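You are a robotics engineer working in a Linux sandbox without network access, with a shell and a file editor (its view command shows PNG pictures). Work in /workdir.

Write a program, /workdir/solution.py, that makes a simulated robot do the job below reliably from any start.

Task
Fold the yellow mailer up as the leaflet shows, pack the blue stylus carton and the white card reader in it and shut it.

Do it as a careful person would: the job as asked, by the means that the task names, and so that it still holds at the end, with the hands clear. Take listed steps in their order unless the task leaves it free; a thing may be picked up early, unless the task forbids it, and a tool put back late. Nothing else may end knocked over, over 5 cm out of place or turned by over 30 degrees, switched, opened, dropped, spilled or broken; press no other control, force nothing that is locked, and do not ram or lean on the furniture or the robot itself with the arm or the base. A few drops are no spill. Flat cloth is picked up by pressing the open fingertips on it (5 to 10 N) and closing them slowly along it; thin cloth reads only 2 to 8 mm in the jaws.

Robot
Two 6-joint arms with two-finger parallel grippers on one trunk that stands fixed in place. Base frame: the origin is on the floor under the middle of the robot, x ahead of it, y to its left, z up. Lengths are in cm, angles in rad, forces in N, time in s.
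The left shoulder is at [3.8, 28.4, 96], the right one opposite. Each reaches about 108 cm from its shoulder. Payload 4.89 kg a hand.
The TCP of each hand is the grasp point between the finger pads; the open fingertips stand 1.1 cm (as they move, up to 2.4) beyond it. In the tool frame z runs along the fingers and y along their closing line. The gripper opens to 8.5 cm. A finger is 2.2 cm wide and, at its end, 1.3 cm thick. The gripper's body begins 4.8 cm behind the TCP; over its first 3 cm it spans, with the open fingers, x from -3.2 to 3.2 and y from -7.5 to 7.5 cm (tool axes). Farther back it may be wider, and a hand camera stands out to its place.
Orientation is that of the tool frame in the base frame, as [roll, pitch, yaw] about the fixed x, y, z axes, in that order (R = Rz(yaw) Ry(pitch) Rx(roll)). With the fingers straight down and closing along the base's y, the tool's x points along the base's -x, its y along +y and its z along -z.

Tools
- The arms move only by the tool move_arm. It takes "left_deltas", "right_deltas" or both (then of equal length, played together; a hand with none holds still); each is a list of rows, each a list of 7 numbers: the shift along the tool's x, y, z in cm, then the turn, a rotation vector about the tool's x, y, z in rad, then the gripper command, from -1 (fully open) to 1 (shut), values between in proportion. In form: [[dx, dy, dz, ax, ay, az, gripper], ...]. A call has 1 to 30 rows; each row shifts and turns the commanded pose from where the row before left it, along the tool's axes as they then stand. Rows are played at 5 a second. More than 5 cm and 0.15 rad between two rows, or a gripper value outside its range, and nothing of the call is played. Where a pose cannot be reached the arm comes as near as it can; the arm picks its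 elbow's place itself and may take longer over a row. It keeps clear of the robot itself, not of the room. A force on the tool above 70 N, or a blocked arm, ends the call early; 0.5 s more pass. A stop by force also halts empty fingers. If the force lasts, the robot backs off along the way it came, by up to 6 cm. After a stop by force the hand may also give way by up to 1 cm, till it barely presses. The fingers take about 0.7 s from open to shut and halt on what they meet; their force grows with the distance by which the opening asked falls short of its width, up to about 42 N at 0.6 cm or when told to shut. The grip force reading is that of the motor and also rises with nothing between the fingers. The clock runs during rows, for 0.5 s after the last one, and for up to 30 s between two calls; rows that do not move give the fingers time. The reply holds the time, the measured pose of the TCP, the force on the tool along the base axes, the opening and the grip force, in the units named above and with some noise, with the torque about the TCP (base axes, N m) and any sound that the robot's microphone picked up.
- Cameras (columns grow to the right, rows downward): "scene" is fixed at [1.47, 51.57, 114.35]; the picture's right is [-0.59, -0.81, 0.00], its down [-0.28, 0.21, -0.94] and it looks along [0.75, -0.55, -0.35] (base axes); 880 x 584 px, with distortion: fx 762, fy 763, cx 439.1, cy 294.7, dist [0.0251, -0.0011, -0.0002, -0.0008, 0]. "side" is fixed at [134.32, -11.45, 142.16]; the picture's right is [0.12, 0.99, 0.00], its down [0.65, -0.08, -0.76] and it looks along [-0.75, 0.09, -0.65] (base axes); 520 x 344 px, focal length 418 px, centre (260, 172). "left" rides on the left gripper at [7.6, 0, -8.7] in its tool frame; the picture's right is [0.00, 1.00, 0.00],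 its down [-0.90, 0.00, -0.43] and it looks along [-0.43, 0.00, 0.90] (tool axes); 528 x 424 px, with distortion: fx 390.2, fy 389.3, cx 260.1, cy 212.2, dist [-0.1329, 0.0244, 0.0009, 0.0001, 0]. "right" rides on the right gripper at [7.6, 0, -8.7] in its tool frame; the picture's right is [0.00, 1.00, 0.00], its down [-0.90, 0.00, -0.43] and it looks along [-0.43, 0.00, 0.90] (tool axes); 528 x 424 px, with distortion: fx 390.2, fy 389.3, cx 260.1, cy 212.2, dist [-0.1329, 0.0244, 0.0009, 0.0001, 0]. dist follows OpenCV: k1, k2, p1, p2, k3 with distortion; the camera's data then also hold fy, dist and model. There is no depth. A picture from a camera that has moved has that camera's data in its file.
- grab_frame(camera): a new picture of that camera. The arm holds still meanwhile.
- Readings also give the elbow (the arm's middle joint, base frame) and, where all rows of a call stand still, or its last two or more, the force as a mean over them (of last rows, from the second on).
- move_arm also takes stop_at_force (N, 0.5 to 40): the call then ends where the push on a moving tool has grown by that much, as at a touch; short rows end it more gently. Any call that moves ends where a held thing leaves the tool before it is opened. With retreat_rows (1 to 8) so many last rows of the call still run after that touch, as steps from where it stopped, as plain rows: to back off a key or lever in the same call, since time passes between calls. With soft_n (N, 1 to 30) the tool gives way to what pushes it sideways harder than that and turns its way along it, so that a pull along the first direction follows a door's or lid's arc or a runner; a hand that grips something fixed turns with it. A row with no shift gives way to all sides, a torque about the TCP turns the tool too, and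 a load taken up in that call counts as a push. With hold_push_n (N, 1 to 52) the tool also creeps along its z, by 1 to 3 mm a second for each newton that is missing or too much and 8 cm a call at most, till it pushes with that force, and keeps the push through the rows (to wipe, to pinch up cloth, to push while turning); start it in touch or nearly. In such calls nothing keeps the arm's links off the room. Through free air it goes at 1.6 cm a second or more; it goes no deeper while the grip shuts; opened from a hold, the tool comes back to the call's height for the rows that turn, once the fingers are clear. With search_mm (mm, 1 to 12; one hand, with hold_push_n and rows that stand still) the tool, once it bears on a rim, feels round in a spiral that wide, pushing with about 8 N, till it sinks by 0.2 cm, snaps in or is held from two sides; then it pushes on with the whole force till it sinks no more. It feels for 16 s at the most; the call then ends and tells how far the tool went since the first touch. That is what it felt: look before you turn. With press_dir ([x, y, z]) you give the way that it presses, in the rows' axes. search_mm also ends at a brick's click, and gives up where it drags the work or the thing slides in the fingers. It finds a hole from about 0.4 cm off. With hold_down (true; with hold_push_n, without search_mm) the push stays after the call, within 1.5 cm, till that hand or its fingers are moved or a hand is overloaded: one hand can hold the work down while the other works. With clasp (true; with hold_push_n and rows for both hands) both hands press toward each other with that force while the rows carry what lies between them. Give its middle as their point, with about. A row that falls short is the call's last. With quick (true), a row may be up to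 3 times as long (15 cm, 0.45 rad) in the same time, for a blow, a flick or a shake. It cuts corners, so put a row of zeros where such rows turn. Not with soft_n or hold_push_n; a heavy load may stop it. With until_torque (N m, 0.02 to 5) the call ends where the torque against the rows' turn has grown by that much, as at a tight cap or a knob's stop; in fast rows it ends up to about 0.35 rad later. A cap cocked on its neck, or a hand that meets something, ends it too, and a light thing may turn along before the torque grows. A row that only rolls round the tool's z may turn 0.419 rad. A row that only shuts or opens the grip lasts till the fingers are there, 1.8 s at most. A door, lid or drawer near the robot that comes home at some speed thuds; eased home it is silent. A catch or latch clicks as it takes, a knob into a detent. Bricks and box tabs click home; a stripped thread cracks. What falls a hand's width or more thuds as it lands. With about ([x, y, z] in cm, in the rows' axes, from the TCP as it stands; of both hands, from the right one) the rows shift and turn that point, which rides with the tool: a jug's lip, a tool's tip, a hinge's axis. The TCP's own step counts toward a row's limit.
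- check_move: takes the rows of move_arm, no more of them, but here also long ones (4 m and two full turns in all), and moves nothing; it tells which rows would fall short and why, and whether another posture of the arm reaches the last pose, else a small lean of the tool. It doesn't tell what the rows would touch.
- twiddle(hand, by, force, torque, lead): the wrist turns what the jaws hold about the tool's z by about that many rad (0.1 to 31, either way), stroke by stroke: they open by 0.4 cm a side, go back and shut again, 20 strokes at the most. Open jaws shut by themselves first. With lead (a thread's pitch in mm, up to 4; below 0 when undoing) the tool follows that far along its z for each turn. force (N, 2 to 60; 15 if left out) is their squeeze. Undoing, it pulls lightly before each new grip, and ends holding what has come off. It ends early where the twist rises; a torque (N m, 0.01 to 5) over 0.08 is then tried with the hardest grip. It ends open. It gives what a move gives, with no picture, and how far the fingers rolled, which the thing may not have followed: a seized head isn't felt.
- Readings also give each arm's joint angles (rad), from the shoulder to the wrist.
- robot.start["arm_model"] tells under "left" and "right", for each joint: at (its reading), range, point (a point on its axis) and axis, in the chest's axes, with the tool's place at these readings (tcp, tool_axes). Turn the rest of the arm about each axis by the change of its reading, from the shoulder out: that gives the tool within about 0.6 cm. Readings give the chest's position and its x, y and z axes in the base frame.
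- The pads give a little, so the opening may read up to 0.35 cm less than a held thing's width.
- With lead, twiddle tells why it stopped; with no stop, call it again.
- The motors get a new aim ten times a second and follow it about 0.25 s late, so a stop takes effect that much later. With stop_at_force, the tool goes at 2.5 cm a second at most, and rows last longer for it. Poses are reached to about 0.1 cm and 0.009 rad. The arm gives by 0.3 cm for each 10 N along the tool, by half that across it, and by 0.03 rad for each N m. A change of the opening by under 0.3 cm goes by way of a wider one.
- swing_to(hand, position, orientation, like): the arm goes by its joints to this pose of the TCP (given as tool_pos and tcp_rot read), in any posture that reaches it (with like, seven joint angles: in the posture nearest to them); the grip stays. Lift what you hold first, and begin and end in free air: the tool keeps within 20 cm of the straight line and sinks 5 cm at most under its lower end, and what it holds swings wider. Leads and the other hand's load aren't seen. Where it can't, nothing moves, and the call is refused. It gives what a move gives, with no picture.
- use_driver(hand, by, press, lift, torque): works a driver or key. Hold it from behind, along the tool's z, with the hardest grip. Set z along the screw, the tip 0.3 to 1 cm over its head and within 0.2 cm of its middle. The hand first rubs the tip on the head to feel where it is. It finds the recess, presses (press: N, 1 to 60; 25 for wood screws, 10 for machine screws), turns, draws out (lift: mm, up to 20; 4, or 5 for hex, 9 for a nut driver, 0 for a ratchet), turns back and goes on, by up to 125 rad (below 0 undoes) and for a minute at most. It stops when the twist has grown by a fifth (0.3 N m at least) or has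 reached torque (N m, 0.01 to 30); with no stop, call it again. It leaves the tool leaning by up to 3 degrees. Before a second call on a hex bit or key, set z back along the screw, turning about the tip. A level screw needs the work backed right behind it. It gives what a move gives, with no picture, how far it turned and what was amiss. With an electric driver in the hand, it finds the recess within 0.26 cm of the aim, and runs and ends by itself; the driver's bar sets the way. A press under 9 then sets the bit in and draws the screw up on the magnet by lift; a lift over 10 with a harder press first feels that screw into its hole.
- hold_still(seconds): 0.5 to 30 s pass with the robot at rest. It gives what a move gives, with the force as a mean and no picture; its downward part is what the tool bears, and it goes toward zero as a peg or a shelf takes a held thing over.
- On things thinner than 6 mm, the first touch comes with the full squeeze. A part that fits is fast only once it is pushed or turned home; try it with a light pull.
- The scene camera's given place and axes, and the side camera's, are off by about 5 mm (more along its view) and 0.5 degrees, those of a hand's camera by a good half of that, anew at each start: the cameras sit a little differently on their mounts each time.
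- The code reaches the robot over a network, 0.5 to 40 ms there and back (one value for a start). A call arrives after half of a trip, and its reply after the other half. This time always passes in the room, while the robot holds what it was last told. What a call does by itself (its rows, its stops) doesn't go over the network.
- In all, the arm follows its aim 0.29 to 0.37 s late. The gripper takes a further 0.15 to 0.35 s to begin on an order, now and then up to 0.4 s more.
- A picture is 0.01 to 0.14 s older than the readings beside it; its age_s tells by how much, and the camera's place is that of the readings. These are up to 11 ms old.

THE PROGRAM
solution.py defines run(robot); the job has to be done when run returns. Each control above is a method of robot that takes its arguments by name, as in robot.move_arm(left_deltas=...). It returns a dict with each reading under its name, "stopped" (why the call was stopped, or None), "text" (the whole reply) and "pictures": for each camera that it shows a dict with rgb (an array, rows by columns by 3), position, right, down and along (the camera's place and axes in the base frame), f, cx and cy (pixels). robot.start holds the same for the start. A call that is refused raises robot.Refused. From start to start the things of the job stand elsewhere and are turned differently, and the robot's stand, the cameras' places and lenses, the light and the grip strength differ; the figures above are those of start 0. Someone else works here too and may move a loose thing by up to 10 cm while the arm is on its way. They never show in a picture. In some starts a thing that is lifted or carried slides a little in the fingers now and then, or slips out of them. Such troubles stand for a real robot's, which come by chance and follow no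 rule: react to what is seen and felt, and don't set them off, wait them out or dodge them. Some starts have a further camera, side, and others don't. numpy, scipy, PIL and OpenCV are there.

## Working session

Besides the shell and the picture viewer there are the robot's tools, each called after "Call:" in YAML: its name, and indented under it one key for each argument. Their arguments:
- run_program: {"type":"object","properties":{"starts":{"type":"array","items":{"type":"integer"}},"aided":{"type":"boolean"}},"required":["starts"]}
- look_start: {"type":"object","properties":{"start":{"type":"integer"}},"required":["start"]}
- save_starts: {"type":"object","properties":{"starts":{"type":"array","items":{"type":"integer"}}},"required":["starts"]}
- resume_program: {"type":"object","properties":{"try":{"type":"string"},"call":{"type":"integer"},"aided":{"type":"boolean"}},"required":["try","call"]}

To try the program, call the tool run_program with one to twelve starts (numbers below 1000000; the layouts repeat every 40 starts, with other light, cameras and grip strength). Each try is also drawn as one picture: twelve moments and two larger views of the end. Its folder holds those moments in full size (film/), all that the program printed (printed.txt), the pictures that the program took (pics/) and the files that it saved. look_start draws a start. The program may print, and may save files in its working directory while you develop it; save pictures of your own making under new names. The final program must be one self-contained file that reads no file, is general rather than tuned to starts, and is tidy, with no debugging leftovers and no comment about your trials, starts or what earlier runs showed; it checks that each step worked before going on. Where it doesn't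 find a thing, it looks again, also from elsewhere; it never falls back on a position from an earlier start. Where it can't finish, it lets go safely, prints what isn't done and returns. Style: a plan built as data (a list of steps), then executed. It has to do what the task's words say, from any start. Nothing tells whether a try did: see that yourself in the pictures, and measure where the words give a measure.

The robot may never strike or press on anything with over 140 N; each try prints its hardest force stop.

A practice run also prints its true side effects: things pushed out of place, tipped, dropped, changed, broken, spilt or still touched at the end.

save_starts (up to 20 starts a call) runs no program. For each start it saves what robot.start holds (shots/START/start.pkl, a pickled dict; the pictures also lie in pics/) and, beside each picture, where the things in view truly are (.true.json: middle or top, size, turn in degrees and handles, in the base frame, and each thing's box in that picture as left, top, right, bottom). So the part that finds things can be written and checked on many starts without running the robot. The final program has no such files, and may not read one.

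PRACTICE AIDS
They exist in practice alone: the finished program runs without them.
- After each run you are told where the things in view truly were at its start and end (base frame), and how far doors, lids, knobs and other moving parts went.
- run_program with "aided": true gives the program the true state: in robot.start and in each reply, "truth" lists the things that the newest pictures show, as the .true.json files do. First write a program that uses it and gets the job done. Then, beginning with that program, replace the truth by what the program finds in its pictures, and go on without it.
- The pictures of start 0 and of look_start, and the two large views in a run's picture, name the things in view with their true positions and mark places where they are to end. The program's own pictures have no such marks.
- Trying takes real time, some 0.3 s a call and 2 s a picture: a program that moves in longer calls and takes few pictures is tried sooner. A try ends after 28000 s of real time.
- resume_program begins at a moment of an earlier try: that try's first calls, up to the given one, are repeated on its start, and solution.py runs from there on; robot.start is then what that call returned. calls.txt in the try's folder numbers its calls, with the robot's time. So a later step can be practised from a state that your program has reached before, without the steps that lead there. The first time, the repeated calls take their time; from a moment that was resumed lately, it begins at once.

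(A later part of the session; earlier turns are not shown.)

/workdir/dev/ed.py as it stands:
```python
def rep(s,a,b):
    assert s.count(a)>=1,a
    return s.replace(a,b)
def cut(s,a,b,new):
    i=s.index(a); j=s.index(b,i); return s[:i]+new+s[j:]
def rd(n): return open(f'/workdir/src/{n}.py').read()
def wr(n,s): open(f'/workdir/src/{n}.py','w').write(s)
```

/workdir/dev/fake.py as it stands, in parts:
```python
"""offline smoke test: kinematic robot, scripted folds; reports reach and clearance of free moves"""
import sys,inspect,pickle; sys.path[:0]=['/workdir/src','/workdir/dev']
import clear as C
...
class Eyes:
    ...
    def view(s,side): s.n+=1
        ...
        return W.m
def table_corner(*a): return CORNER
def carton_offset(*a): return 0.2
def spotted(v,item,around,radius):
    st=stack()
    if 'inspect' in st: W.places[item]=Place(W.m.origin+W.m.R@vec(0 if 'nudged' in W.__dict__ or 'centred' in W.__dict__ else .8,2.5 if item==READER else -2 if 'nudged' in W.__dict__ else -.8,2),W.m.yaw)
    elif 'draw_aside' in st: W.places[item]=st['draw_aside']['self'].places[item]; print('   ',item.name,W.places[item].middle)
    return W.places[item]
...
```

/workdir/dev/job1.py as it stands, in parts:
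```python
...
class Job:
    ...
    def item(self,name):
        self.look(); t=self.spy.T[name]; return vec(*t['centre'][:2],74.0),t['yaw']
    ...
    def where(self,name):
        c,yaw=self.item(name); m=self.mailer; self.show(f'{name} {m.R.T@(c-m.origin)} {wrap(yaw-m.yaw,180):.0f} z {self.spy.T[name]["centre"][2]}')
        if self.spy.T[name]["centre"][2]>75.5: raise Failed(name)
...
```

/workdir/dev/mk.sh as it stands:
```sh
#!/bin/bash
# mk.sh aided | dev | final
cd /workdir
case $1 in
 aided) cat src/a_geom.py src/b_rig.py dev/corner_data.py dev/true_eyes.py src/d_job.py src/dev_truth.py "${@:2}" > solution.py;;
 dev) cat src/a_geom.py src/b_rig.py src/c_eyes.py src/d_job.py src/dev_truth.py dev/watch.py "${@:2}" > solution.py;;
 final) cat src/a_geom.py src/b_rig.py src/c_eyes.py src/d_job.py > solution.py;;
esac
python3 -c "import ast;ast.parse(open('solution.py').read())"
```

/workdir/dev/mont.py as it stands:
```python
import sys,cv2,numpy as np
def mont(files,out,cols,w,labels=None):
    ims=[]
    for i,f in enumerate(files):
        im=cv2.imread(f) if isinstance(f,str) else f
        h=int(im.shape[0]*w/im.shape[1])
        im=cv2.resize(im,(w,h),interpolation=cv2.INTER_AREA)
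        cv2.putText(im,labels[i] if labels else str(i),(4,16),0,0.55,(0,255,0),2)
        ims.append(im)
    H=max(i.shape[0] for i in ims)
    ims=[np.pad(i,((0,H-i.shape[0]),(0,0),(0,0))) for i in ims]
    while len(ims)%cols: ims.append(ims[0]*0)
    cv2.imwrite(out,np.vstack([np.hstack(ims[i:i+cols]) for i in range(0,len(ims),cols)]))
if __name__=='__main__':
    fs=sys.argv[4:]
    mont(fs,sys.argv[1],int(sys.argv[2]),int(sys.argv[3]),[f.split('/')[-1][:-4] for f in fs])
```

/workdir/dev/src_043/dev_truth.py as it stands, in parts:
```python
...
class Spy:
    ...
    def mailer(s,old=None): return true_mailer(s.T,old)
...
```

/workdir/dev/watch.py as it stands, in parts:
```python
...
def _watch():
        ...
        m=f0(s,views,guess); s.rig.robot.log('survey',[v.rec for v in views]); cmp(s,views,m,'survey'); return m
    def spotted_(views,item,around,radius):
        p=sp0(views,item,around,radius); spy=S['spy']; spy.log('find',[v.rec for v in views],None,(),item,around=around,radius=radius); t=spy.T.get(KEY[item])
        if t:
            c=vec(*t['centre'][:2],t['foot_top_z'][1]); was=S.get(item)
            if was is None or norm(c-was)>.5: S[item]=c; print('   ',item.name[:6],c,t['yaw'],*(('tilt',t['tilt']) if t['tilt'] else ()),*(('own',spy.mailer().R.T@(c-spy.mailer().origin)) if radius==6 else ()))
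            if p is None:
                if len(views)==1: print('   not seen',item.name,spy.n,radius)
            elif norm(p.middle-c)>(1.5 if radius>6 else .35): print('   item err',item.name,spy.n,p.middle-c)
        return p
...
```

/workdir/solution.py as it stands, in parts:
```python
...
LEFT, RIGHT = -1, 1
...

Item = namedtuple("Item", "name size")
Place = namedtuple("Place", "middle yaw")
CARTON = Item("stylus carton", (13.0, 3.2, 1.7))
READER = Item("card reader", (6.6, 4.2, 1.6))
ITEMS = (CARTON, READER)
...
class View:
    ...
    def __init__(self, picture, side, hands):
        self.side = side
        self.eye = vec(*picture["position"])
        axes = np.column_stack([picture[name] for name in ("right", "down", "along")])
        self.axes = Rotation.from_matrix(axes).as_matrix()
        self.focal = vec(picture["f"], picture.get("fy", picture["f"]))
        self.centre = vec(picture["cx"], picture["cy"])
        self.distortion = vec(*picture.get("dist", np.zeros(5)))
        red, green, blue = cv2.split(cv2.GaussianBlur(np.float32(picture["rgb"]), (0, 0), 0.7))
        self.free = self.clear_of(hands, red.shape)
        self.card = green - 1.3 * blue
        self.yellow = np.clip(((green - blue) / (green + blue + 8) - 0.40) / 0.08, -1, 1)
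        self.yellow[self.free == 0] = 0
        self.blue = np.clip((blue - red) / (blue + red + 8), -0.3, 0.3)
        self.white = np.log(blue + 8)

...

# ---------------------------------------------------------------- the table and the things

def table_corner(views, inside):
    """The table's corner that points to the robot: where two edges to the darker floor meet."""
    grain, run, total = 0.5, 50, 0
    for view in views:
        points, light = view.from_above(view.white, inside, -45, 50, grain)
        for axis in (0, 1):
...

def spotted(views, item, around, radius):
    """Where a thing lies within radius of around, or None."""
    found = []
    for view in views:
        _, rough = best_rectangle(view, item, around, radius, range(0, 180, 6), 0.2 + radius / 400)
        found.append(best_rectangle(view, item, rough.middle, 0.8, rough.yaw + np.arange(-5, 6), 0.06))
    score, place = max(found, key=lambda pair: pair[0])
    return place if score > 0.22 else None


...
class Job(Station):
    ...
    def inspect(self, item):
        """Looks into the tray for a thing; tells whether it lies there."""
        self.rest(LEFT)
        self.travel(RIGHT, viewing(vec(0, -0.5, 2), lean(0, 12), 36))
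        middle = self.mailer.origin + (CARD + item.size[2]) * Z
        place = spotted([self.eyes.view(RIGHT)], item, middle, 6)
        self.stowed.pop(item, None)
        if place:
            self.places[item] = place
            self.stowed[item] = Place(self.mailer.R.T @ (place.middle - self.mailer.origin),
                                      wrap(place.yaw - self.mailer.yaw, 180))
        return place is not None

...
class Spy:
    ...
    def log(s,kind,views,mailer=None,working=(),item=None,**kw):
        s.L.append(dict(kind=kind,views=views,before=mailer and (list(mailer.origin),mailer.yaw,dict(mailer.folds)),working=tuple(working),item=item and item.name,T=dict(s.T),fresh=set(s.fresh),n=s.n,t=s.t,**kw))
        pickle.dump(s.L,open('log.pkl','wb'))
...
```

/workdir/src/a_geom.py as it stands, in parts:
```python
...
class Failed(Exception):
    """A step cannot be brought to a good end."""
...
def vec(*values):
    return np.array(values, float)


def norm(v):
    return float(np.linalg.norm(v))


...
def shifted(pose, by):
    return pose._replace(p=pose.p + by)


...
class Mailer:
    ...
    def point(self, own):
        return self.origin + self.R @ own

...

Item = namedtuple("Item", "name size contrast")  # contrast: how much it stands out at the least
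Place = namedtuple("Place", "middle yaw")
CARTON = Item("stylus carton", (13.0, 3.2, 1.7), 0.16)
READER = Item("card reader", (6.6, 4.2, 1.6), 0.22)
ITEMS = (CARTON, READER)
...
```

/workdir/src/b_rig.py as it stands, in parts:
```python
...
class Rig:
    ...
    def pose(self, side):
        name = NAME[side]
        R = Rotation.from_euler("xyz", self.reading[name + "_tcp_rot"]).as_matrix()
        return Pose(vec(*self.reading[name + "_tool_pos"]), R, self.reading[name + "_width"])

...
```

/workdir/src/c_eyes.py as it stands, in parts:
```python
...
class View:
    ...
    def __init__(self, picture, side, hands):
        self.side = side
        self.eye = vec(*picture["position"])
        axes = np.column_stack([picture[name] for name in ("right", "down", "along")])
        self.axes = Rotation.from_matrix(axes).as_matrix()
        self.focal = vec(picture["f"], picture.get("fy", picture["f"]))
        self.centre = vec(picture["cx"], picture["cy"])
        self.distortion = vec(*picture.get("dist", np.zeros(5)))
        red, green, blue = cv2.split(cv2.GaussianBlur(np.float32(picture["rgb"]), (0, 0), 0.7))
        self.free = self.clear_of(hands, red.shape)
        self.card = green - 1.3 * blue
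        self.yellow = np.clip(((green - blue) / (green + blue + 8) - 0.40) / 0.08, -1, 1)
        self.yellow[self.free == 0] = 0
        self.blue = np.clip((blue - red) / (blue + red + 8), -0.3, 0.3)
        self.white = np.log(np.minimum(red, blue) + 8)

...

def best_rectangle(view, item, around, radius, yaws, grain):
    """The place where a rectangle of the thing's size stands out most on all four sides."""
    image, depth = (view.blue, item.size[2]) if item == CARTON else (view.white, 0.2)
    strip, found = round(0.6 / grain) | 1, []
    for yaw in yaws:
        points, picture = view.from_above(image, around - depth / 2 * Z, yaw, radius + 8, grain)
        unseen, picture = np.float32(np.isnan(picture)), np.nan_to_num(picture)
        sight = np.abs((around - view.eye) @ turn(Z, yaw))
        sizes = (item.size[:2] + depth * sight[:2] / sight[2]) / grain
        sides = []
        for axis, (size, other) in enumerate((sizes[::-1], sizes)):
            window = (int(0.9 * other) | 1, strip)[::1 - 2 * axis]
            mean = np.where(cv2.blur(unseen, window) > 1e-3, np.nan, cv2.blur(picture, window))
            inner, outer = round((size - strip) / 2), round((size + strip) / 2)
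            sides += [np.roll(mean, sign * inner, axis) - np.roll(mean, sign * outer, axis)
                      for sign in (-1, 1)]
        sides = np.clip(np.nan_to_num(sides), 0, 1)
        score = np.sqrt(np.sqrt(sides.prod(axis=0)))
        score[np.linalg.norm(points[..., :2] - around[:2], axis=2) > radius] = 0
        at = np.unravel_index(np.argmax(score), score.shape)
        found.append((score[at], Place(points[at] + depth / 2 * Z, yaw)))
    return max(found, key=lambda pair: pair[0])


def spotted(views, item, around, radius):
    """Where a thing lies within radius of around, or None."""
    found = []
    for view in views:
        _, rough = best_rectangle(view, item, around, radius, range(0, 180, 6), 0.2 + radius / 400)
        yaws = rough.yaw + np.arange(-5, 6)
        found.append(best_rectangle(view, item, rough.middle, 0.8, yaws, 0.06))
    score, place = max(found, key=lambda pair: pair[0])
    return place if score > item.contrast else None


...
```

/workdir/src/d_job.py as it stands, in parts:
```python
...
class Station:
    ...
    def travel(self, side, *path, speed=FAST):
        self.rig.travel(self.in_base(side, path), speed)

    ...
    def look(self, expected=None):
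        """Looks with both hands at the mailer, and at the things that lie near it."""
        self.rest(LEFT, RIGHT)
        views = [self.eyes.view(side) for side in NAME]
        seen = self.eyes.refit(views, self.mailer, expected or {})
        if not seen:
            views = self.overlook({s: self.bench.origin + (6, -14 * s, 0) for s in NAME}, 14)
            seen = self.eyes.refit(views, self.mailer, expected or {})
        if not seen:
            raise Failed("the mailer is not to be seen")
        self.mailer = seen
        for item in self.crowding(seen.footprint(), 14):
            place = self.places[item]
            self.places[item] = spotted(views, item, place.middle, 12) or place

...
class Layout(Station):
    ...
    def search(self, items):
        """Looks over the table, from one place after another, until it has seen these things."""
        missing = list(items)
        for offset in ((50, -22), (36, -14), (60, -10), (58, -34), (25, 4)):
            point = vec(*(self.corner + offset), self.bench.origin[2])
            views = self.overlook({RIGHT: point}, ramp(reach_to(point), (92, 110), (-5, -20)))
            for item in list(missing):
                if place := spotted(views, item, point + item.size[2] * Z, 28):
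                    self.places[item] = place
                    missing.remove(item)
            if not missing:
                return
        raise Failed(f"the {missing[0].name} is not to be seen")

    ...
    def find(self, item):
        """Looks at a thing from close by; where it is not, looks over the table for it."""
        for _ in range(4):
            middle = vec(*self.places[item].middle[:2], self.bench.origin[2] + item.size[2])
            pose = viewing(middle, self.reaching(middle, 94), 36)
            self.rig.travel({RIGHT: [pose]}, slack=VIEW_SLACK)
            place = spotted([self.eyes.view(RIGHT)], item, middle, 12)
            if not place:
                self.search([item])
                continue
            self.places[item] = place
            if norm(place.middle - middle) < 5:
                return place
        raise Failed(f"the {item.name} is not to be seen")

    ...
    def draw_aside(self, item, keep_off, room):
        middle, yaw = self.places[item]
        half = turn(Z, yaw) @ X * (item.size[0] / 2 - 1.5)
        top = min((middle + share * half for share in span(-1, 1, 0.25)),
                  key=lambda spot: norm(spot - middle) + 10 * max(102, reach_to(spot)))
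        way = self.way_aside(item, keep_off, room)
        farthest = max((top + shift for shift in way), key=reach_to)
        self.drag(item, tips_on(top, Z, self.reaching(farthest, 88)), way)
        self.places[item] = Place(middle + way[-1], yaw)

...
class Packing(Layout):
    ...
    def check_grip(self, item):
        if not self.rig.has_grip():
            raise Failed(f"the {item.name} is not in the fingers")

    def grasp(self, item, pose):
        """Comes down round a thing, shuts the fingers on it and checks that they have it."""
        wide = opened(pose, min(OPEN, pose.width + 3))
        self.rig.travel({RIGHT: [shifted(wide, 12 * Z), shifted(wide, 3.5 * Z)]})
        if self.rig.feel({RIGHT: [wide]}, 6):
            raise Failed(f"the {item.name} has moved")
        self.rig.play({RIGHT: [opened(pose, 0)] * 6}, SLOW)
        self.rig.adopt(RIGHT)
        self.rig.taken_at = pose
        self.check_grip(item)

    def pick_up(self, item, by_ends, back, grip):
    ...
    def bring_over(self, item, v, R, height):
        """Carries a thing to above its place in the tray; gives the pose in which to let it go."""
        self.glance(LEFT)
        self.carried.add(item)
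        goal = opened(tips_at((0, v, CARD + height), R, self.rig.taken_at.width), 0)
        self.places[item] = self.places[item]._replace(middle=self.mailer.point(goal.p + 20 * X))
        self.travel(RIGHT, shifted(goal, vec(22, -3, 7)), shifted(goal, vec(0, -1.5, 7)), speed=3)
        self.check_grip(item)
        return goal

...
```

```bash
cd /workdir && export OMP_NUM_THREADS=1 && python3 - <<'E'
import sys; sys.path[:0]=['/workdir/dev']
from ed import *
s=rd('c_eyes')
s=rep(s,"self.white = np.log(np.minimum(red, blue) + 8)","self.white = np.log(blue + 8)")
s=rep(s,'''def spotted(views, item, around, radius):''','''def spotted(views, item, around, radius, in_tray=False):''')
s=rep(s,"return place if score > item.contrast else None","return place if score > LEAST_CONTRAST[item][in_tray] else None")
s=rep(s,'''# ---------------------------------------------------------------- the table and the things

''','''# ---------------------------------------------------------------- the table and the things

# How much a thing must stand out on the table and in the tray, where glare can whiten the carton.
LEAST_CONTRAST = {CARTON: (0.14, 0.14), READER: (0.33, 0.62)}


''')
wr('c_eyes',s)
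s=rd('a_geom')
s=rep(s,'''Item = namedtuple("Item", "name size contrast")  # contrast: how much it stands out at the least''','''Item = namedtuple("Item", "name size")''')
s=rep(s,'(13.0, 3.2, 1.7), 0.16)','(13.0, 3.2, 1.7))')
s=rep(s,'(6.6, 4.2, 1.6), 0.22)','(6.6, 4.2, 1.6))')
wr('a_geom',s)
s=rd('d_job')
s=rep(s,"place = spotted([self.eyes.view(RIGHT)], item, middle, 6)","place = spotted([self.eyes.view(RIGHT)], item, middle, 6, in_tray=True)")
wr('d_job',s)
t=open('dev/watch.py').read().replace("def spotted_(views,item,around,radius):","def spotted_(views,item,around,radius,**kw):").replace("p=sp0(views,item,around,radius)","p=sp0(views,item,around,radius,**kw)"); open('dev/watch.py','w').write(t)
t=open('dev/fake.py').read().replace("def spotted(v,item,around,radius):","def spotted(v,item,around,radius,**kw):"); open('dev/fake.py','w').write(t)
E
python3 dev/fake.py 0 39 15.4 | tail -3; dev/mk.sh final; python3 - <<'E'
import ast,re,builtins
src=open('/workdir/solution.py').read(); t=ast.parse(src)
defs=[n.name for n in ast.walk(t) if isinstance(n,(ast.FunctionDef,ast.ClassDef))]+[x.id for n in t.body if isinstance(n,ast.Assign) for tg in n.targets for x in ast.walk(tg) if isinstance(x,ast.Name)]+[a.asname or a.name for n in t.body if isinstance(n,(ast.Import,ast.ImportFrom)) for a in n.names]
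print('unused',[d for d in set(defs) if len(re.findall(r'\b'+d+r'\b',src))<2], len(src.split('\n')))
E
```

```text
tuck the lid in t=677 calls=262 pics=68
The mailer is folded, packed and shut.
GAPS grasp 658 right chest 1.7; grasp 659 right chest -0.8; grasp 661 right chest -0.8; pick_up 678 right chest -0.4
unused [] 1798
```

Call:
run_program:
  starts: [47,49,50]

```text
start 47: the program ran to its end; ended at 890 s after 374 calls; force stops 0; side effects: none; picture: runs/044_start47/film.png
truly, at the start (base frame, cm): yellow mailer middle [64.1, -1.9, 74.1], turned -51.0 degrees; blue stylus carton middle [100.8, -3.8, 74.8], turned -48.0 degrees; yellow mailer inside top [64.4, -1.6, 74.3], turned -51.0 degrees; white card reader middle [89.0, -19.3, 74.8], turned 102.0 degrees; yellow mailer left inner wall middle [52.6, 12.1, 74.1], turned to -0.0 degrees (shut 90.0, open 0.0); yellow mailer left back ear middle [63.4, 11.4, 74.1], turned to 0.0 degrees (shut 90.0, open 0.0); yellow mailer left wall top middle [54.6, 9.7, 74.1], turned to -0.0 degrees (shut 90.0, open 0.0); yellow mailer left lid wing middle [70.2, 15.8, 74.1], turned to 0.0 degrees (shut 90.0, open 0.0); yellow mailer left outer wall middle [56.6, 7.2, 74.1], turned to -0.0 degrees (shut 90.0, open 0.0); magnifying glass middle [62.9, -60.1, 82.9], turned -131.0 degrees; yellow mailer left front ear middle [51.2, 1.4, 74.1], turned to -0.0 degrees (shut 90.0, open 0.0); yellow mailer back wall middle [70.3, 3.2, 74.1], turned to -0.0 degrees (shut 90.0, open 0.0); paperback middle [86.0, -63.3, 90.9], turned -135.0 degrees; yellow mailer lid middle [76.4, 8.2, 74.1], turned to -0.0 degrees (shut 90.0, open 0.0); yellow mailer right front ear middle [64.8, -15.2, 74.1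], turned to -0.0 degrees (shut 90.0, open 0.0); book middle [85.7, -67.0, 93.7], turned -135.0 degrees
truly, at the end (base frame, cm): yellow mailer middle [55.4, 12.9, 74.1], turned -90.0 degrees; blue stylus carton middle [53.4, 12.6, 75.1], turned 91.0 degrees; yellow mailer inside top [55.8, 12.9, 74.3], turned -90.0 degrees; white card reader middle [57.7, 12.8, 75.1], turned 93.0 degrees; yellow mailer left wall top middle [55.5, 21.4, 80.0], turned to 88.1 degrees (shut 90.0, open 0.0); yellow mailer right wall top middle [55.4, 4.3, 80.0], turned to 87.0 degrees (shut 90.0, open 0.0); yellow mailer left front ear middle [52.3, 21.4, 77.1], turned to 89.4 degrees (shut 90.0, open 0.0); yellow mailer right front ear middle [52.2, 4.4, 77.1], turned to 89.4 degrees (shut 90.0, open 0.0); yellow mailer left lid wing middle [55.6, 20.5, 77.6], turned to 92.4 degrees (shut 90.0, open 0.0); yellow mailer right lid wing middle [55.5, 5.1, 77.6], turned to 88.9 degrees (shut 90.0, open 0.0); yellow mailer left outer wall middle [55.5, 21.7, 77.1], turned to 89.5 degrees (shut 90.0, open 0.0); yellow mailer left inner wall middle [55.5, 21.0, 77.2], turned to 91.2 degrees (shut 90.0, open 0.0); yellow mailer right outer wall middle [55.4, 4.0, 77.1], turned to 89.5 degrees (shut 90.0, open 0.0); yellow mailer right inner wall middle [55.4, 4.7, 77.2], turned to 92.2 degrees (shut 90.0, open 0.0); yellow mailer lid middle [55.5, 12.9, 79.7], turned to 91.7 degrees (shut 90.0, open 0.0); yellow mailer left back ear middle [58.3, 21.4, 76.9], turned to 89.4 degrees (shut 90.0, open 0.0)
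truly, parts that move: yellow mailer left inner wall turns from 90 (shut) to 0 (open) degrees: -0 at the start, -0 to 135.9 on the way, 91.2 at the end; yellow mailer left back ear turns from 90 (shut) to 0 (open) degrees: 0 at the start, -24.2 to 153.9 on the way, 89.4 at the end; yellow mailer left wall top turns from 90 (shut) to 0 (open) degrees: -0 at the start, -0 to 90.5 on the way, 88.1 at the end; yellow mailer left lid wing turns from 90 (shut) to 0 (open) degrees: 0 at the start, 0 to 141.3 on the way, 92.4 at the end; yellow mailer left outer wall turns from 90 (shut) to 0 (open) degrees: -0 at the start, -0 to 90.4 on the way, 89.5 at the end; yellow mailer left front ear turns from 90 (shut) to 0 (open) degrees: -0 at the start, -63.5 to 159.1 on the way, 89.4 at the end; yellow mailer back wall turns from 90 (shut) to 0 (open) degrees: -0 at the start, -0 to 148.1 on the way, 90.9 at the end; yellow mailer lid turns from 90 (shut) to 0 (open) degrees: -0 at the start, -1.2 to 91.8 on the way, 91.7 at the end
pack the card reader: stopped in row 7 (right hand): the held thing left the tool; the commanded pose is now the measured one
The mailer is folded, packed and shut.

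start 49: the program ran to its end; ended at 869 s after 361 calls; force stops 0; side effects: none; picture: runs/044_start49/film.png
truly, at the start (base frame, cm): yellow mailer middle [69.2, 1.8, 74.1], turned -43.0 degrees; blue stylus carton middle [94.0, -2.3, 74.8], turned 45.0 degrees; yellow mailer inside top [69.5, 2.1, 74.3], turned -43.0 degrees; white card reader middle [97.3, -20.3, 74.8], turned 0.0 degrees; yellow mailer left inner wall middle [55.9, 14.1, 74.1], turned to -0.0 degrees (shut 90.0, open 0.0); yellow mailer left wall top middle [58.2, 11.9, 74.1], turned to -0.0 degrees (shut 90.0, open 0.0); yellow mailer left outer wall middle [60.6, 9.7, 74.1], turned to -0.0 degrees (shut 90.0, open 0.0); magnifying glass middle [66.5, -56.6, 82.9], turned -131.0 degrees; yellow mailer left front ear middle [56.0, 3.2, 74.1], turned to -0.0 degrees (shut 90.0, open 0.0); yellow mailer left back ear middle [66.7, 14.9, 74.1], turned to 0.0 degrees (shut 90.0, open 0.0); paperback middle [89.5, -59.8, 90.9], turned -135.0 degrees; yellow mailer left lid wing middle [72.8, 20.2, 74.1], turned to 0.0 degrees (shut 90.0, open 0.0); book middle [89.2, -63.5, 93.7], turned -135.0 degrees; book middle [86.9, -65.9, 93.7], turned -135.0 degrees; yellow mailer front wall middle [63.8, -4.1, 74.1], turned to 0.0 degrees (shut 90.0, open 0.0); yellow mailer back wall middle [74.7, 7.7, 74.1], turned to -0.0 degrees (shut 90.0, open 0.0)
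truly, at the end (base frame, cm): yellow mailer middle [59.4, 15.0, 74.1], turned -88.0 degrees; blue stylus carton middle [57.7, 14.7, 75.1], turned 91.0 degrees; yellow mailer inside top [59.8, 15.0, 74.3], turned -88.0 degrees; white card reader middle [62.0, 15.2, 75.1], turned 91.0 degrees; yellow mailer right wall top middle [59.6, 6.5, 80.0], turned to 88.3 degrees (shut 90.0, open 0.0); yellow mailer left wall top middle [59.1, 23.5, 80.0], turned to 88.8 degrees (shut 90.0, open 0.0); yellow mailer right front ear middle [56.4, 6.4, 77.1], turned to 89.4 degrees (shut 90.0, open 0.0); yellow mailer left front ear middle [55.9, 23.4, 77.1], turned to 89.4 degrees (shut 90.0, open 0.0); yellow mailer right lid wing middle [59.7, 7.3, 77.6], turned to 88.9 degrees (shut 90.0, open 0.0); yellow mailer left lid wing middle [59.3, 22.7, 77.6], turned to 91.5 degrees (shut 90.0, open 0.0); yellow mailer right outer wall middle [59.6, 6.2, 77.1], turned to 89.5 degrees (shut 90.0, open 0.0); yellow mailer right inner wall middle [59.6, 6.9, 77.2], turned to 91.0 degrees (shut 90.0, open 0.0); yellow mailer left outer wall middle [59.1, 23.9, 77.1], turned to 89.5 degrees (shut 90.0, open 0.0); yellow mailer left inner wall middle [59.1, 23.2, 77.1], turned to 90.5 degrees (shut 90.0, open 0.0); yellow mailer lid middle [59.4, 15.0, 79.7], turned to 91.4 degrees (shut 90.0, open 0.0); yellow mailer right back ear middle [62.4, 6.6, 76.9], turned to 89.4 degrees (shut 90.0, open 0.0)
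truly, parts that move: yellow mailer left inner wall turns from 90 (shut) to 0 (open) degrees: -0 at the start, -0 to 134.7 on the way, 90.5 at the end; yellow mailer left wall top turns from 90 (shut) to 0 (open) degrees: -0 at the start, -0 to 90.9 on the way, 88.8 at the end; yellow mailer left outer wall turns from 90 (shut) to 0 (open) degrees: -0 at the start, -0 to 90.5 on the way, 89.5 at the end; yellow mailer left front ear turns from 90 (shut) to 0 (open) degrees: -0 at the start, -67.5 to 157.8 on the way, 89.4 at the end; yellow mailer left back ear turns from 90 (shut) to 0 (open) degrees: 0 at the start, -23 to 155.6 on the way, 89.4 at the end; yellow mailer left lid wing turns from 90 (shut) to 0 (open) degrees: 0 at the start, -0.1 to 137.8 on the way, 91.5 at the end; yellow mailer front wall turns from 90 (shut) to 0 (open) degrees: 0 at the start, 0 to 157.9 on the way, 83.5 at the end; yellow mailer back wall turns from 90 (shut) to 0 (open) degrees: -0 at the start, -0.1 to 147.7 on the way, 91.2 at the end
The mailer is folded, packed and shut.

start 50: the program ran to its end; ended at 845 s after 356 calls; force stops 0; side effects: none; picture: runs/044_start50/film.png
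truly, at the start (base frame, cm): yellow mailer middle [73.3, -0.1, 74.1], turned -30.0 degrees; blue stylus carton middle [105.4, -9.2, 74.8], turned 21.0 degrees; yellow mailer inside top [73.5, 0.3, 74.3], turned -30.0 degrees; white card reader middle [90.9, -28.3, 74.8], turned -42.0 degrees; yellow mailer left inner wall middle [57.6, 8.9, 74.1], turned to -0.0 degrees (shut 90.0, open 0.0); yellow mailer left back ear middle [67.9, 12.1, 74.1], turned to 0.0 degrees (shut 90.0, open 0.0); yellow mailer left wall top middle [60.3, 7.4, 74.1], turned to -0.0 degrees (shut 90.0, open 0.0); yellow mailer left lid wing middle [72.7, 18.7, 74.1], turned to 0.0 degrees (shut 90.0, open 0.0); yellow mailer left outer wall middle [63.1, 5.8, 74.1], turned to -0.0 degrees (shut 90.0, open 0.0); magnifying glass middle [66.5, -63.6, 82.9], turned -131.0 degrees; yellow mailer left front ear middle [60.1, -1.6, 74.1], turned to -0.0 degrees (shut 90.0, open 0.0); yellow mailer back wall middle [77.3, 6.9, 74.1], turned to -0.0 degrees (shut 90.0, open 0.0); yellow mailer lid middle [81.2, 13.8, 74.1], turned to -0.0 degrees (shut 90.0, open 0.0); yellow mailer tuck flap middle [85.0, 20.3, 74.1], turned to -0.0 degrees (shut 90.0, open 0.0); yellow mailer right front ear middle [78.7, -12.3, 74.1], turned to -0.0 degrees (shut 90.0, open 0.0); yellow mailer front wall middle [69.4, -7.0, 74.1], turned to 0.0 degrees (shut 90.0, open 0.0)
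truly, at the end (base frame, cm): yellow mailer middle [60.9, 8.4, 74.1], turned -86.0 degrees; blue stylus carton middle [59.3, 8.2, 75.1], turned 94.0 degrees; yellow mailer inside top [61.3, 8.4, 74.3], turned -86.0 degrees; white card reader middle [63.4, 8.7, 75.1], turned -86.0 degrees; yellow mailer right wall top middle [61.4, -0.1, 80.0], turned to 87.0 degrees (shut 90.0, open 0.0); yellow mailer left wall top middle [60.3, 16.9, 80.0], turned to 88.0 degrees (shut 90.0, open 0.0); yellow mailer right front ear middle [58.2, -0.3, 77.1], turned to 89.4 degrees (shut 90.0, open 0.0); yellow mailer left front ear middle [57.1, 16.7, 77.1], turned to 89.4 degrees (shut 90.0, open 0.0); yellow mailer right lid wing middle [61.5, 0.7, 77.6], turned to 88.9 degrees (shut 90.0, open 0.0); yellow mailer right outer wall middle [61.4, -0.5, 77.1], turned to 89.5 degrees (shut 90.0, open 0.0); yellow mailer left lid wing middle [60.5, 16.0, 77.6], turned to 91.7 degrees (shut 90.0, open 0.0); yellow mailer right inner wall middle [61.4, 0.3, 77.2], turned to 92.3 degrees (shut 90.0, open 0.0); yellow mailer left outer wall middle [60.3, 17.2, 77.1], turned to 89.5 degrees (shut 90.0, open 0.0); yellow mailer left inner wall middle [60.4, 16.5, 77.2], turned to 91.2 degrees (shut 90.0, open 0.0); yellow mailer lid middle [60.9, 8.4, 79.7], turned to 91.6 degrees (shut 90.0, open 0.0); yellow mailer front wall middle [55.4, 8.0, 77.0], turned to 83.4 degrees (shut 90.0, open 0.0)
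truly, parts that move: yellow mailer left inner wall turns from 90 (shut) to 0 (open) degrees: -0 at the start, -0 to 134 on the way, 91.2 at the end; yellow mailer left back ear turns from 90 (shut) to 0 (open) degrees: 0 at the start, -23.4 to 155 on the way, 89.4 at the end; yellow mailer left wall top turns from 90 (shut) to 0 (open) degrees: -0 at the start, -0 to 89.8 on the way, 88 at the end; yellow mailer left lid wing turns from 90 (shut) to 0 (open) degrees: 0 at the start, -0.1 to 138.9 on the way, 91.7 at the end; yellow mailer left outer wall turns from 90 (shut) to 0 (open) degrees: -0 at the start, -0 to 90.5 on the way, 89.5 at the end; yellow mailer left front ear turns from 90 (shut) to 0 (open) degrees: -0 at the start, -65.6 to 155.7 on the way, 89.4 at the end; yellow mailer back wall turns from 90 (shut) to 0 (open) degrees: -0 at the start, -0 to 147.9 on the way, 90.9 at the end; yellow mailer lid turns from 90 (shut) to 0 (open) degrees: -0 at the start, -1.3 to 91.8 on the way, 91.6 at the end
The mailer is folded, packed and shut.
```

```bash
cd /workdir && cp solution.py dev/sol_044.py && rm -rf dev/src_044 && cp -r src dev/src_044; ls runs/044_start47/pics | tail -42 | grep png | tr '\n' ' '
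```

```text
324_right.png 327_right.png 329_right.png 331_right.png 333_right.png 338_left.png 346_right.png 348_left.png 349_right.png 353_left.png 370_left.png 371_right.png 375_left.png 388_left.png 389_right.png 394_right.png 408_left.png 409_right.png 414_right.png 427_left.png 428_right.png 
```

View /workdir/runs/044_start47/film.png

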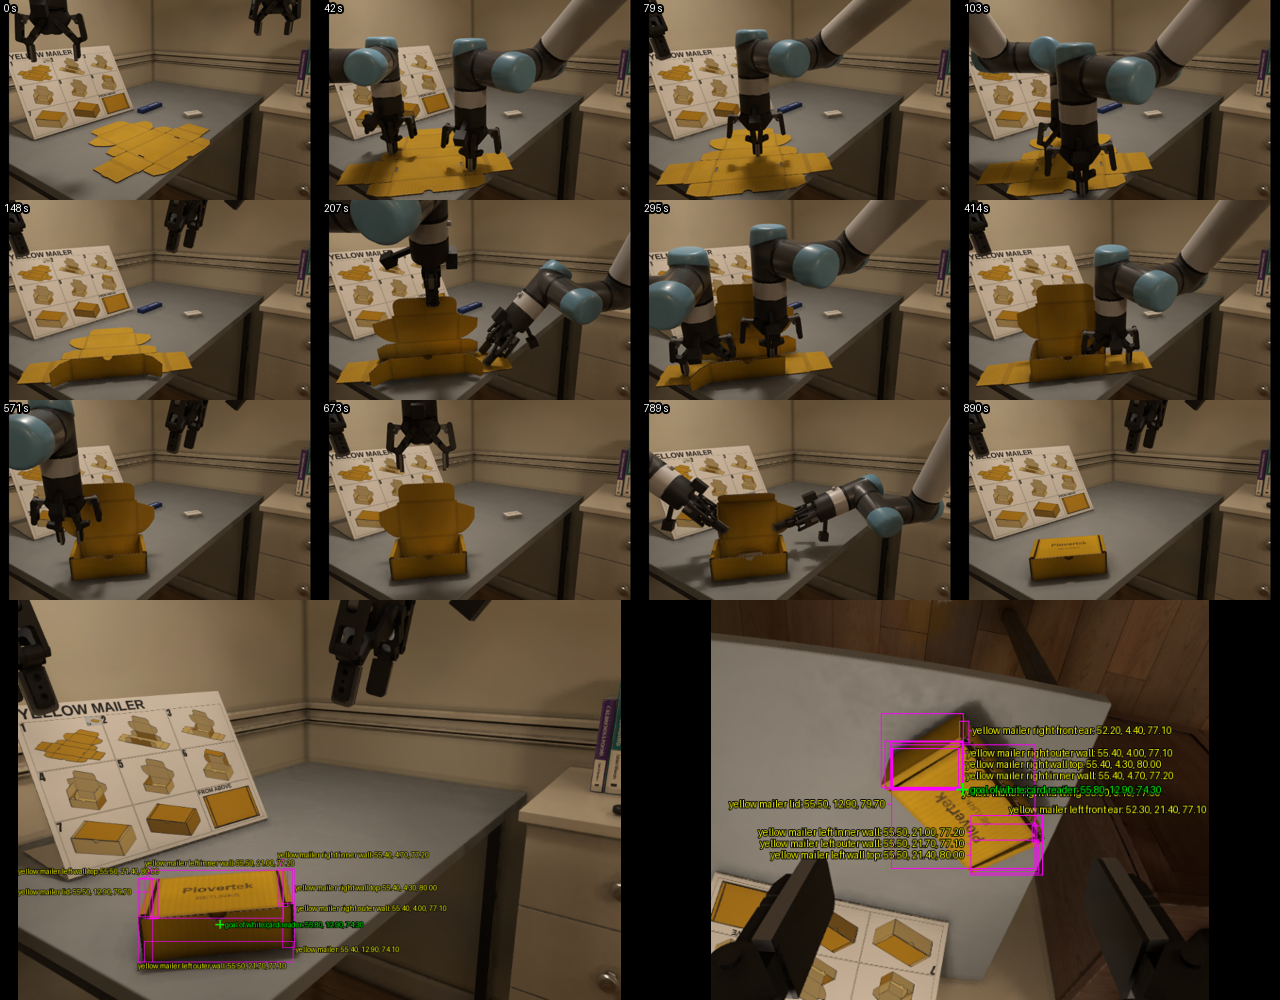

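```bash
cd /workdir && python3 dev/mont.py pics/m.png 4 330 $(ls runs/044_start47/pics/*.png | awk -F/ '$4>="314" && $4<="347"' | head -12); sed -n 268,300p runs/044_start47/calls.txt | tr '\n' ';'
```

```text
268 656.2 s move_arm;269 658.7 s move_arm;270 660.2 s move_arm;271 660.2 s grab_frame;272 662.2 s move_arm;273 665.7 s move_arm;274 668.6 s move_arm;275 668.6 s grab_frame;276 668.7 s grab_frame;277 673.1 s move_arm;278 673.1 s grab_frame;279 676.0 s move_arm;280 676.0 s grab_frame;281 679.2 s move_arm;282 679.2 s grab_frame;283 682.8 s move_arm;284 682.8 s grab_frame;285 685.9 s move_arm;286 688.0 s move_arm;287 690.5 s move_arm;288 692.0 s move_arm;289 692.0 s grab_frame;290 697.2 s move_arm;291 698.5 s move_arm;292 702.1 s move_arm;293 703.8 s move_arm;294 706.7 s move_arm;295 708.6 s move_arm;296 708.6 s grab_frame;297 712.2 s move_arm;298 712.2 s grab_frame;299 712.3 s grab_frame;300 716.0 s move_arm;
```

View /workdir/pics/m.png

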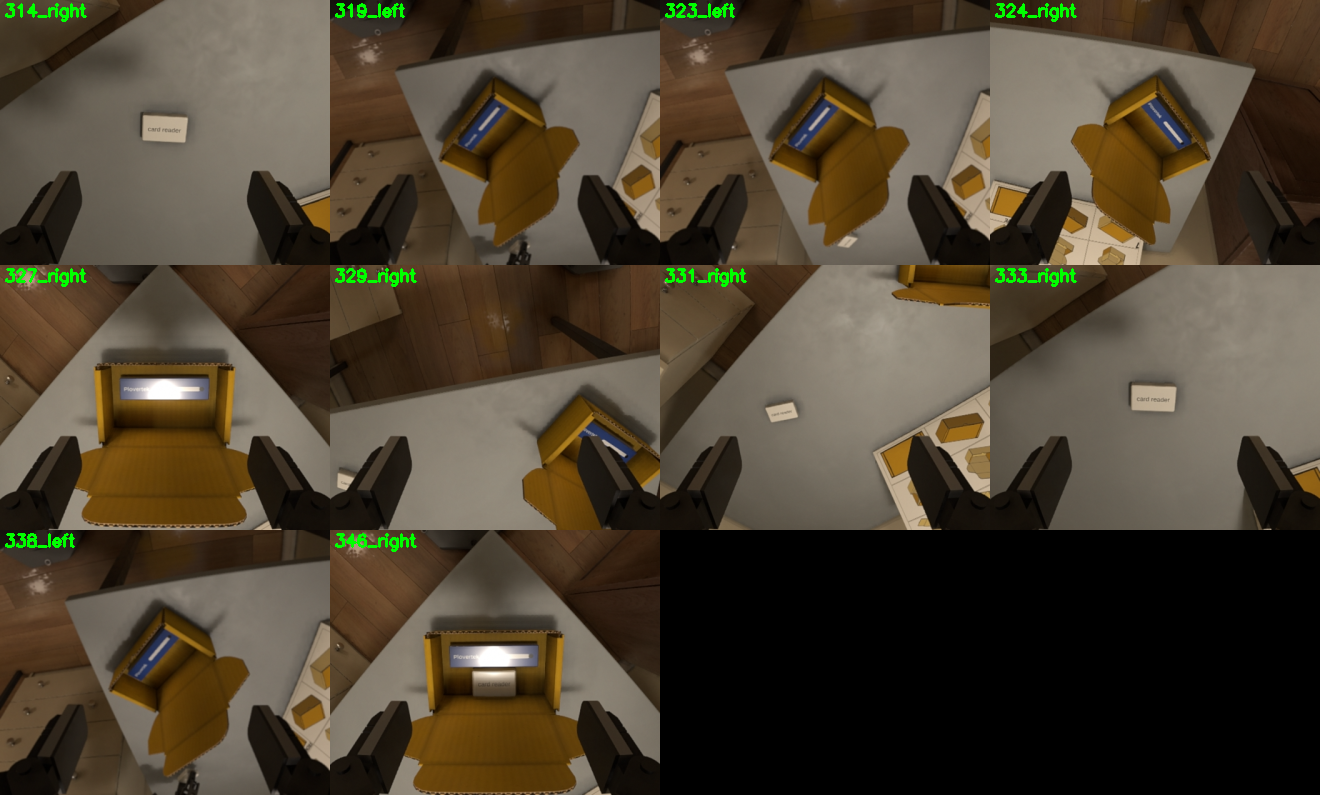

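```bash
cd /workdir && export OMP_NUM_THREADS=1 && python3 - <<'E'
import sys; sys.path[:0]=['/workdir/dev']
from ed import *
s=rd('c_eyes')
s=cut(s,'# How much a thing must stand out','def table_corner','''# How much a thing must stand out in the tray, where glare can whiten the carton, and on the table.
LEAST_CONTRAST = {CARTON: (0.14, 0.14), READER: (0.62, 0.33)}
TRAY_RADIUS = 6.5


''')
s=rep(s,'def best_rectangle(view, item, around, radius, yaws, grain):','def best_rectangle(view, item, tray, around, radius, yaws, grain):')
s=rep(s,'''        score = np.sqrt(np.sqrt(sides.prod(axis=0)))
''','''        in_tray = np.linalg.norm(points[..., :2] - tray[:2], axis=2) < TRAY_RADIUS
        score = np.sqrt(np.sqrt(sides.prod(axis=0))) / np.where(in_tray, *LEAST_CONTRAST[item])
''')
s=cut(s,'def spotted(','def carton_offset','''def spotted(views, item, tray, around, radius):
    """Where a thing lies within radius of around, or None; tray is the mailer's middle."""
    found = []
    for view in views:
        match = functools.partial(best_rectangle, view, item, tray)
        _, rough = match(around, radius, range(0, 180, 6), 0.2 + radius / 400)
        found.append(match(rough.middle, 0.8, rough.yaw + np.arange(-5, 6), 0.06))
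    score, place = max(found, key=lambda pair: pair[0])
    return place if score > 1 else None


''')
wr('c_eyes',s)
s=rd('d_job')
s=rep(s,"spotted(views, item, place.middle, 12) or place","spotted(views, item, seen.origin, place.middle, 12) or place")
s=rep(s,"if place := spotted(views, item, point + item.size[2] * Z, 28):","if place := spotted(views, item, self.mailer.origin, point + item.size[2] * Z, 28):")
s=rep(s,"place = spotted([self.eyes.view(RIGHT)], item, middle, 12)","place = spotted([self.eyes.view(RIGHT)], item, self.mailer.origin, middle, 12)")
s=rep(s,"place = spotted([self.eyes.view(RIGHT)], item, middle, 6, in_tray=True)","place = spotted([self.eyes.view(RIGHT)], item, middle, middle, TRAY_RADIUS - 0.5)")
s=cut(s,'''        self.places[item] = self.places[item]._replace(middle=self.mailer.point(goal.p + 20 * X))''','''        self.check_grip(item)
        return goal''','''        way = ((21.5, 7 - v, 3), (16.5, 2 - v, 7), (13, -1.5 - v, 7), (0, -1.5, 7))
        try:  # between the lid's wing and the table's edge, so that nothing can fall to the floor
            self.travel(RIGHT, *(shifted(goal, vec(*shift)) for shift in way), speed=3)
        finally:
            self.places[item] = self.places[item]._replace(middle=self.rig.pose(RIGHT).p)
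''')
s=rep(s,'''        middle, yaw = self.places[item]
        half =''','''        middle, yaw = self.places[item]
        if norm((middle - self.mailer.origin)[:2]) < TRAY_RADIUS:
            raise Failed(f"the {item.name} lies on the mailer")
        half =''')
wr('d_job',s)
t=open('dev/watch.py').read().replace("def spotted_(views,item,around,radius,**kw):","def spotted_(views,item,tray,around,radius):").replace("p=sp0(views,item,around,radius,**kw)","p=sp0(views,item,tray,around,radius)"); open('dev/watch.py','w').write(t)
t=open('dev/fake.py').read().replace("def spotted(v,item,around,radius,**kw):","def spotted(v,item,tray,around,radius):"); open('dev/fake.py','w').write(t)
E
python3 dev/fake.py 8 46.2 15.8 v | grep -v "t=" ; grep -n "places\[item\]" src/d_job.py | head -30
```

```text
   slid [66.36 10.8  74.  ] -43.0
   slid [64.25 15.25 74.  ] -85.3
   slid [64.2  15.74 74.  ] -89.52999999999999
      pry/stroke 416 hands (np.float64(1.4363540153377716), 'box', 'cam')
      overfold/stroke 426 hands (np.float64(1.3773615995521007), 'body0', 'cam')
      swing_back_up 470 -1 hits lid pad- -0.2
114:            place = self.places[item]
115:            self.places[item] = spotted(views, item, seen.origin, place.middle, 12) or place
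207:                    self.places[item] = place
219:            middle = vec(*self.places[item].middle[:2], self.bench.origin[2] + item.size[2])
226:            self.places[item] = place
319:        middle, shape = self.places[item].middle[:2], footprint(item, self.places[item])
358:        middle, yaw = self.places[item]
367:        self.places[item] = Place(middle + way[-1], yaw)
648:            self.places[item] = place
692:            self.places[item] = self.places[item]._replace(middle=self.rig.pose(RIGHT).p)Traceback (most recent call last):
  File "/workdir/dev/fake.py", line 81, in <module>
    run(Fake())
    ~~~^^^^^^^^
  File "d_job.py", line 981, in run
  File "d_job.py", line 972, in carry_out
  File "d_job.py", line 959, in attempt
  File "d_job.py", line 948, in work
  File "d_job.py", line 743, in pack_carton
  File "d_job.py", line 707, in carton_into_tray
  File "d_job.py", line 673, in pick_up
  File "/workdir/dev/fake.py", line 55, in g
    def g(s,*a): r=f(s,*a); effect(s,*a); return r
                   ~^^^^^^
  File "d_job.py", line 359, in draw_aside
NameError: name 'TRAY_RADIUS' is not defined
```

```bash
cd /workdir && wc -l src/*.py dev/*.py solution.py && cat dev/mk.sh && grep -n "TRAY_RADIUS" -r src dev/fake.py
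```

```text
   264 src/a_geom.py
   109 src/b_rig.py
   447 src/c_eyes.py
   984 src/d_job.py
    42 src/dev_truth.py
    15 dev/arms.py
   113 dev/clear.py
     1 dev/corner_data.py
    20 dev/corners.py
    16 dev/d1.py
    18 dev/d2.py
    12 dev/d3.py
    13 dev/d4.py
   724 dev/d_job_035.py
    23 dev/data.py
    16 dev/e1.py
    20 dev/e2.py
    25 dev/e3.py
    29 dev/e4.py
     7 dev/ed.py
    18 dev/evali.py
    16 dev/evalr.py
    62 dev/evalv.py
    83 dev/fake.py
   252 dev/job1.py
   252 dev/job1_034.py
    25 dev/kin.py
    21 dev/lay.py
    78 dev/lib0.py
    10 dev/mkres.py
    16 dev/mont.py
    35 dev/plan.py
     5 dev/r.py
    24 dev/res.py
     2 dev/res_data.py
  1797 dev/sol_044.py
    12 dev/summ.py
    26 dev/trace.py
    23 dev/true_eyes.py
    18 dev/vis.py
    48 dev/watch.py
     3 dev/who.py
    19 dev/x1.py
    18 dev/x1base.py
  1797 solution.py
  7558 total
#!/bin/bash
# mk.sh aided | dev | final
cd /workdir
case $1 in
 aided) cat src/a_geom.py src/b_rig.py dev/corner_data.py dev/true_eyes.py src/d_job.py src/dev_truth.py "${@:2}" > solution.py;;
 dev) cat src/a_geom.py src/b_rig.py src/c_eyes.py src/d_job.py src/dev_truth.py dev/watch.py "${@:2}" > solution.py;;
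 final) cat src/a_geom.py src/b_rig.py src/c_eyes.py src/d_job.py > solution.py;;
esac
python3 -c "import ast;ast.parse(open('solution.py').read())"
src/d_job.py:359:        if norm((middle - self.mailer.origin)[:2]) < TRAY_RADIUS:
src/d_job.py:645:        place = spotted([self.eyes.view(RIGHT)], item, middle, middle, TRAY_RADIUS - 0.5)
src/c_eyes.py:330:TRAY_RADIUS = 6.5
src/c_eyes.py:363:        in_tray = np.linalg.norm(points[..., :2] - tray[:2], axis=2) < TRAY_RADIUS
```

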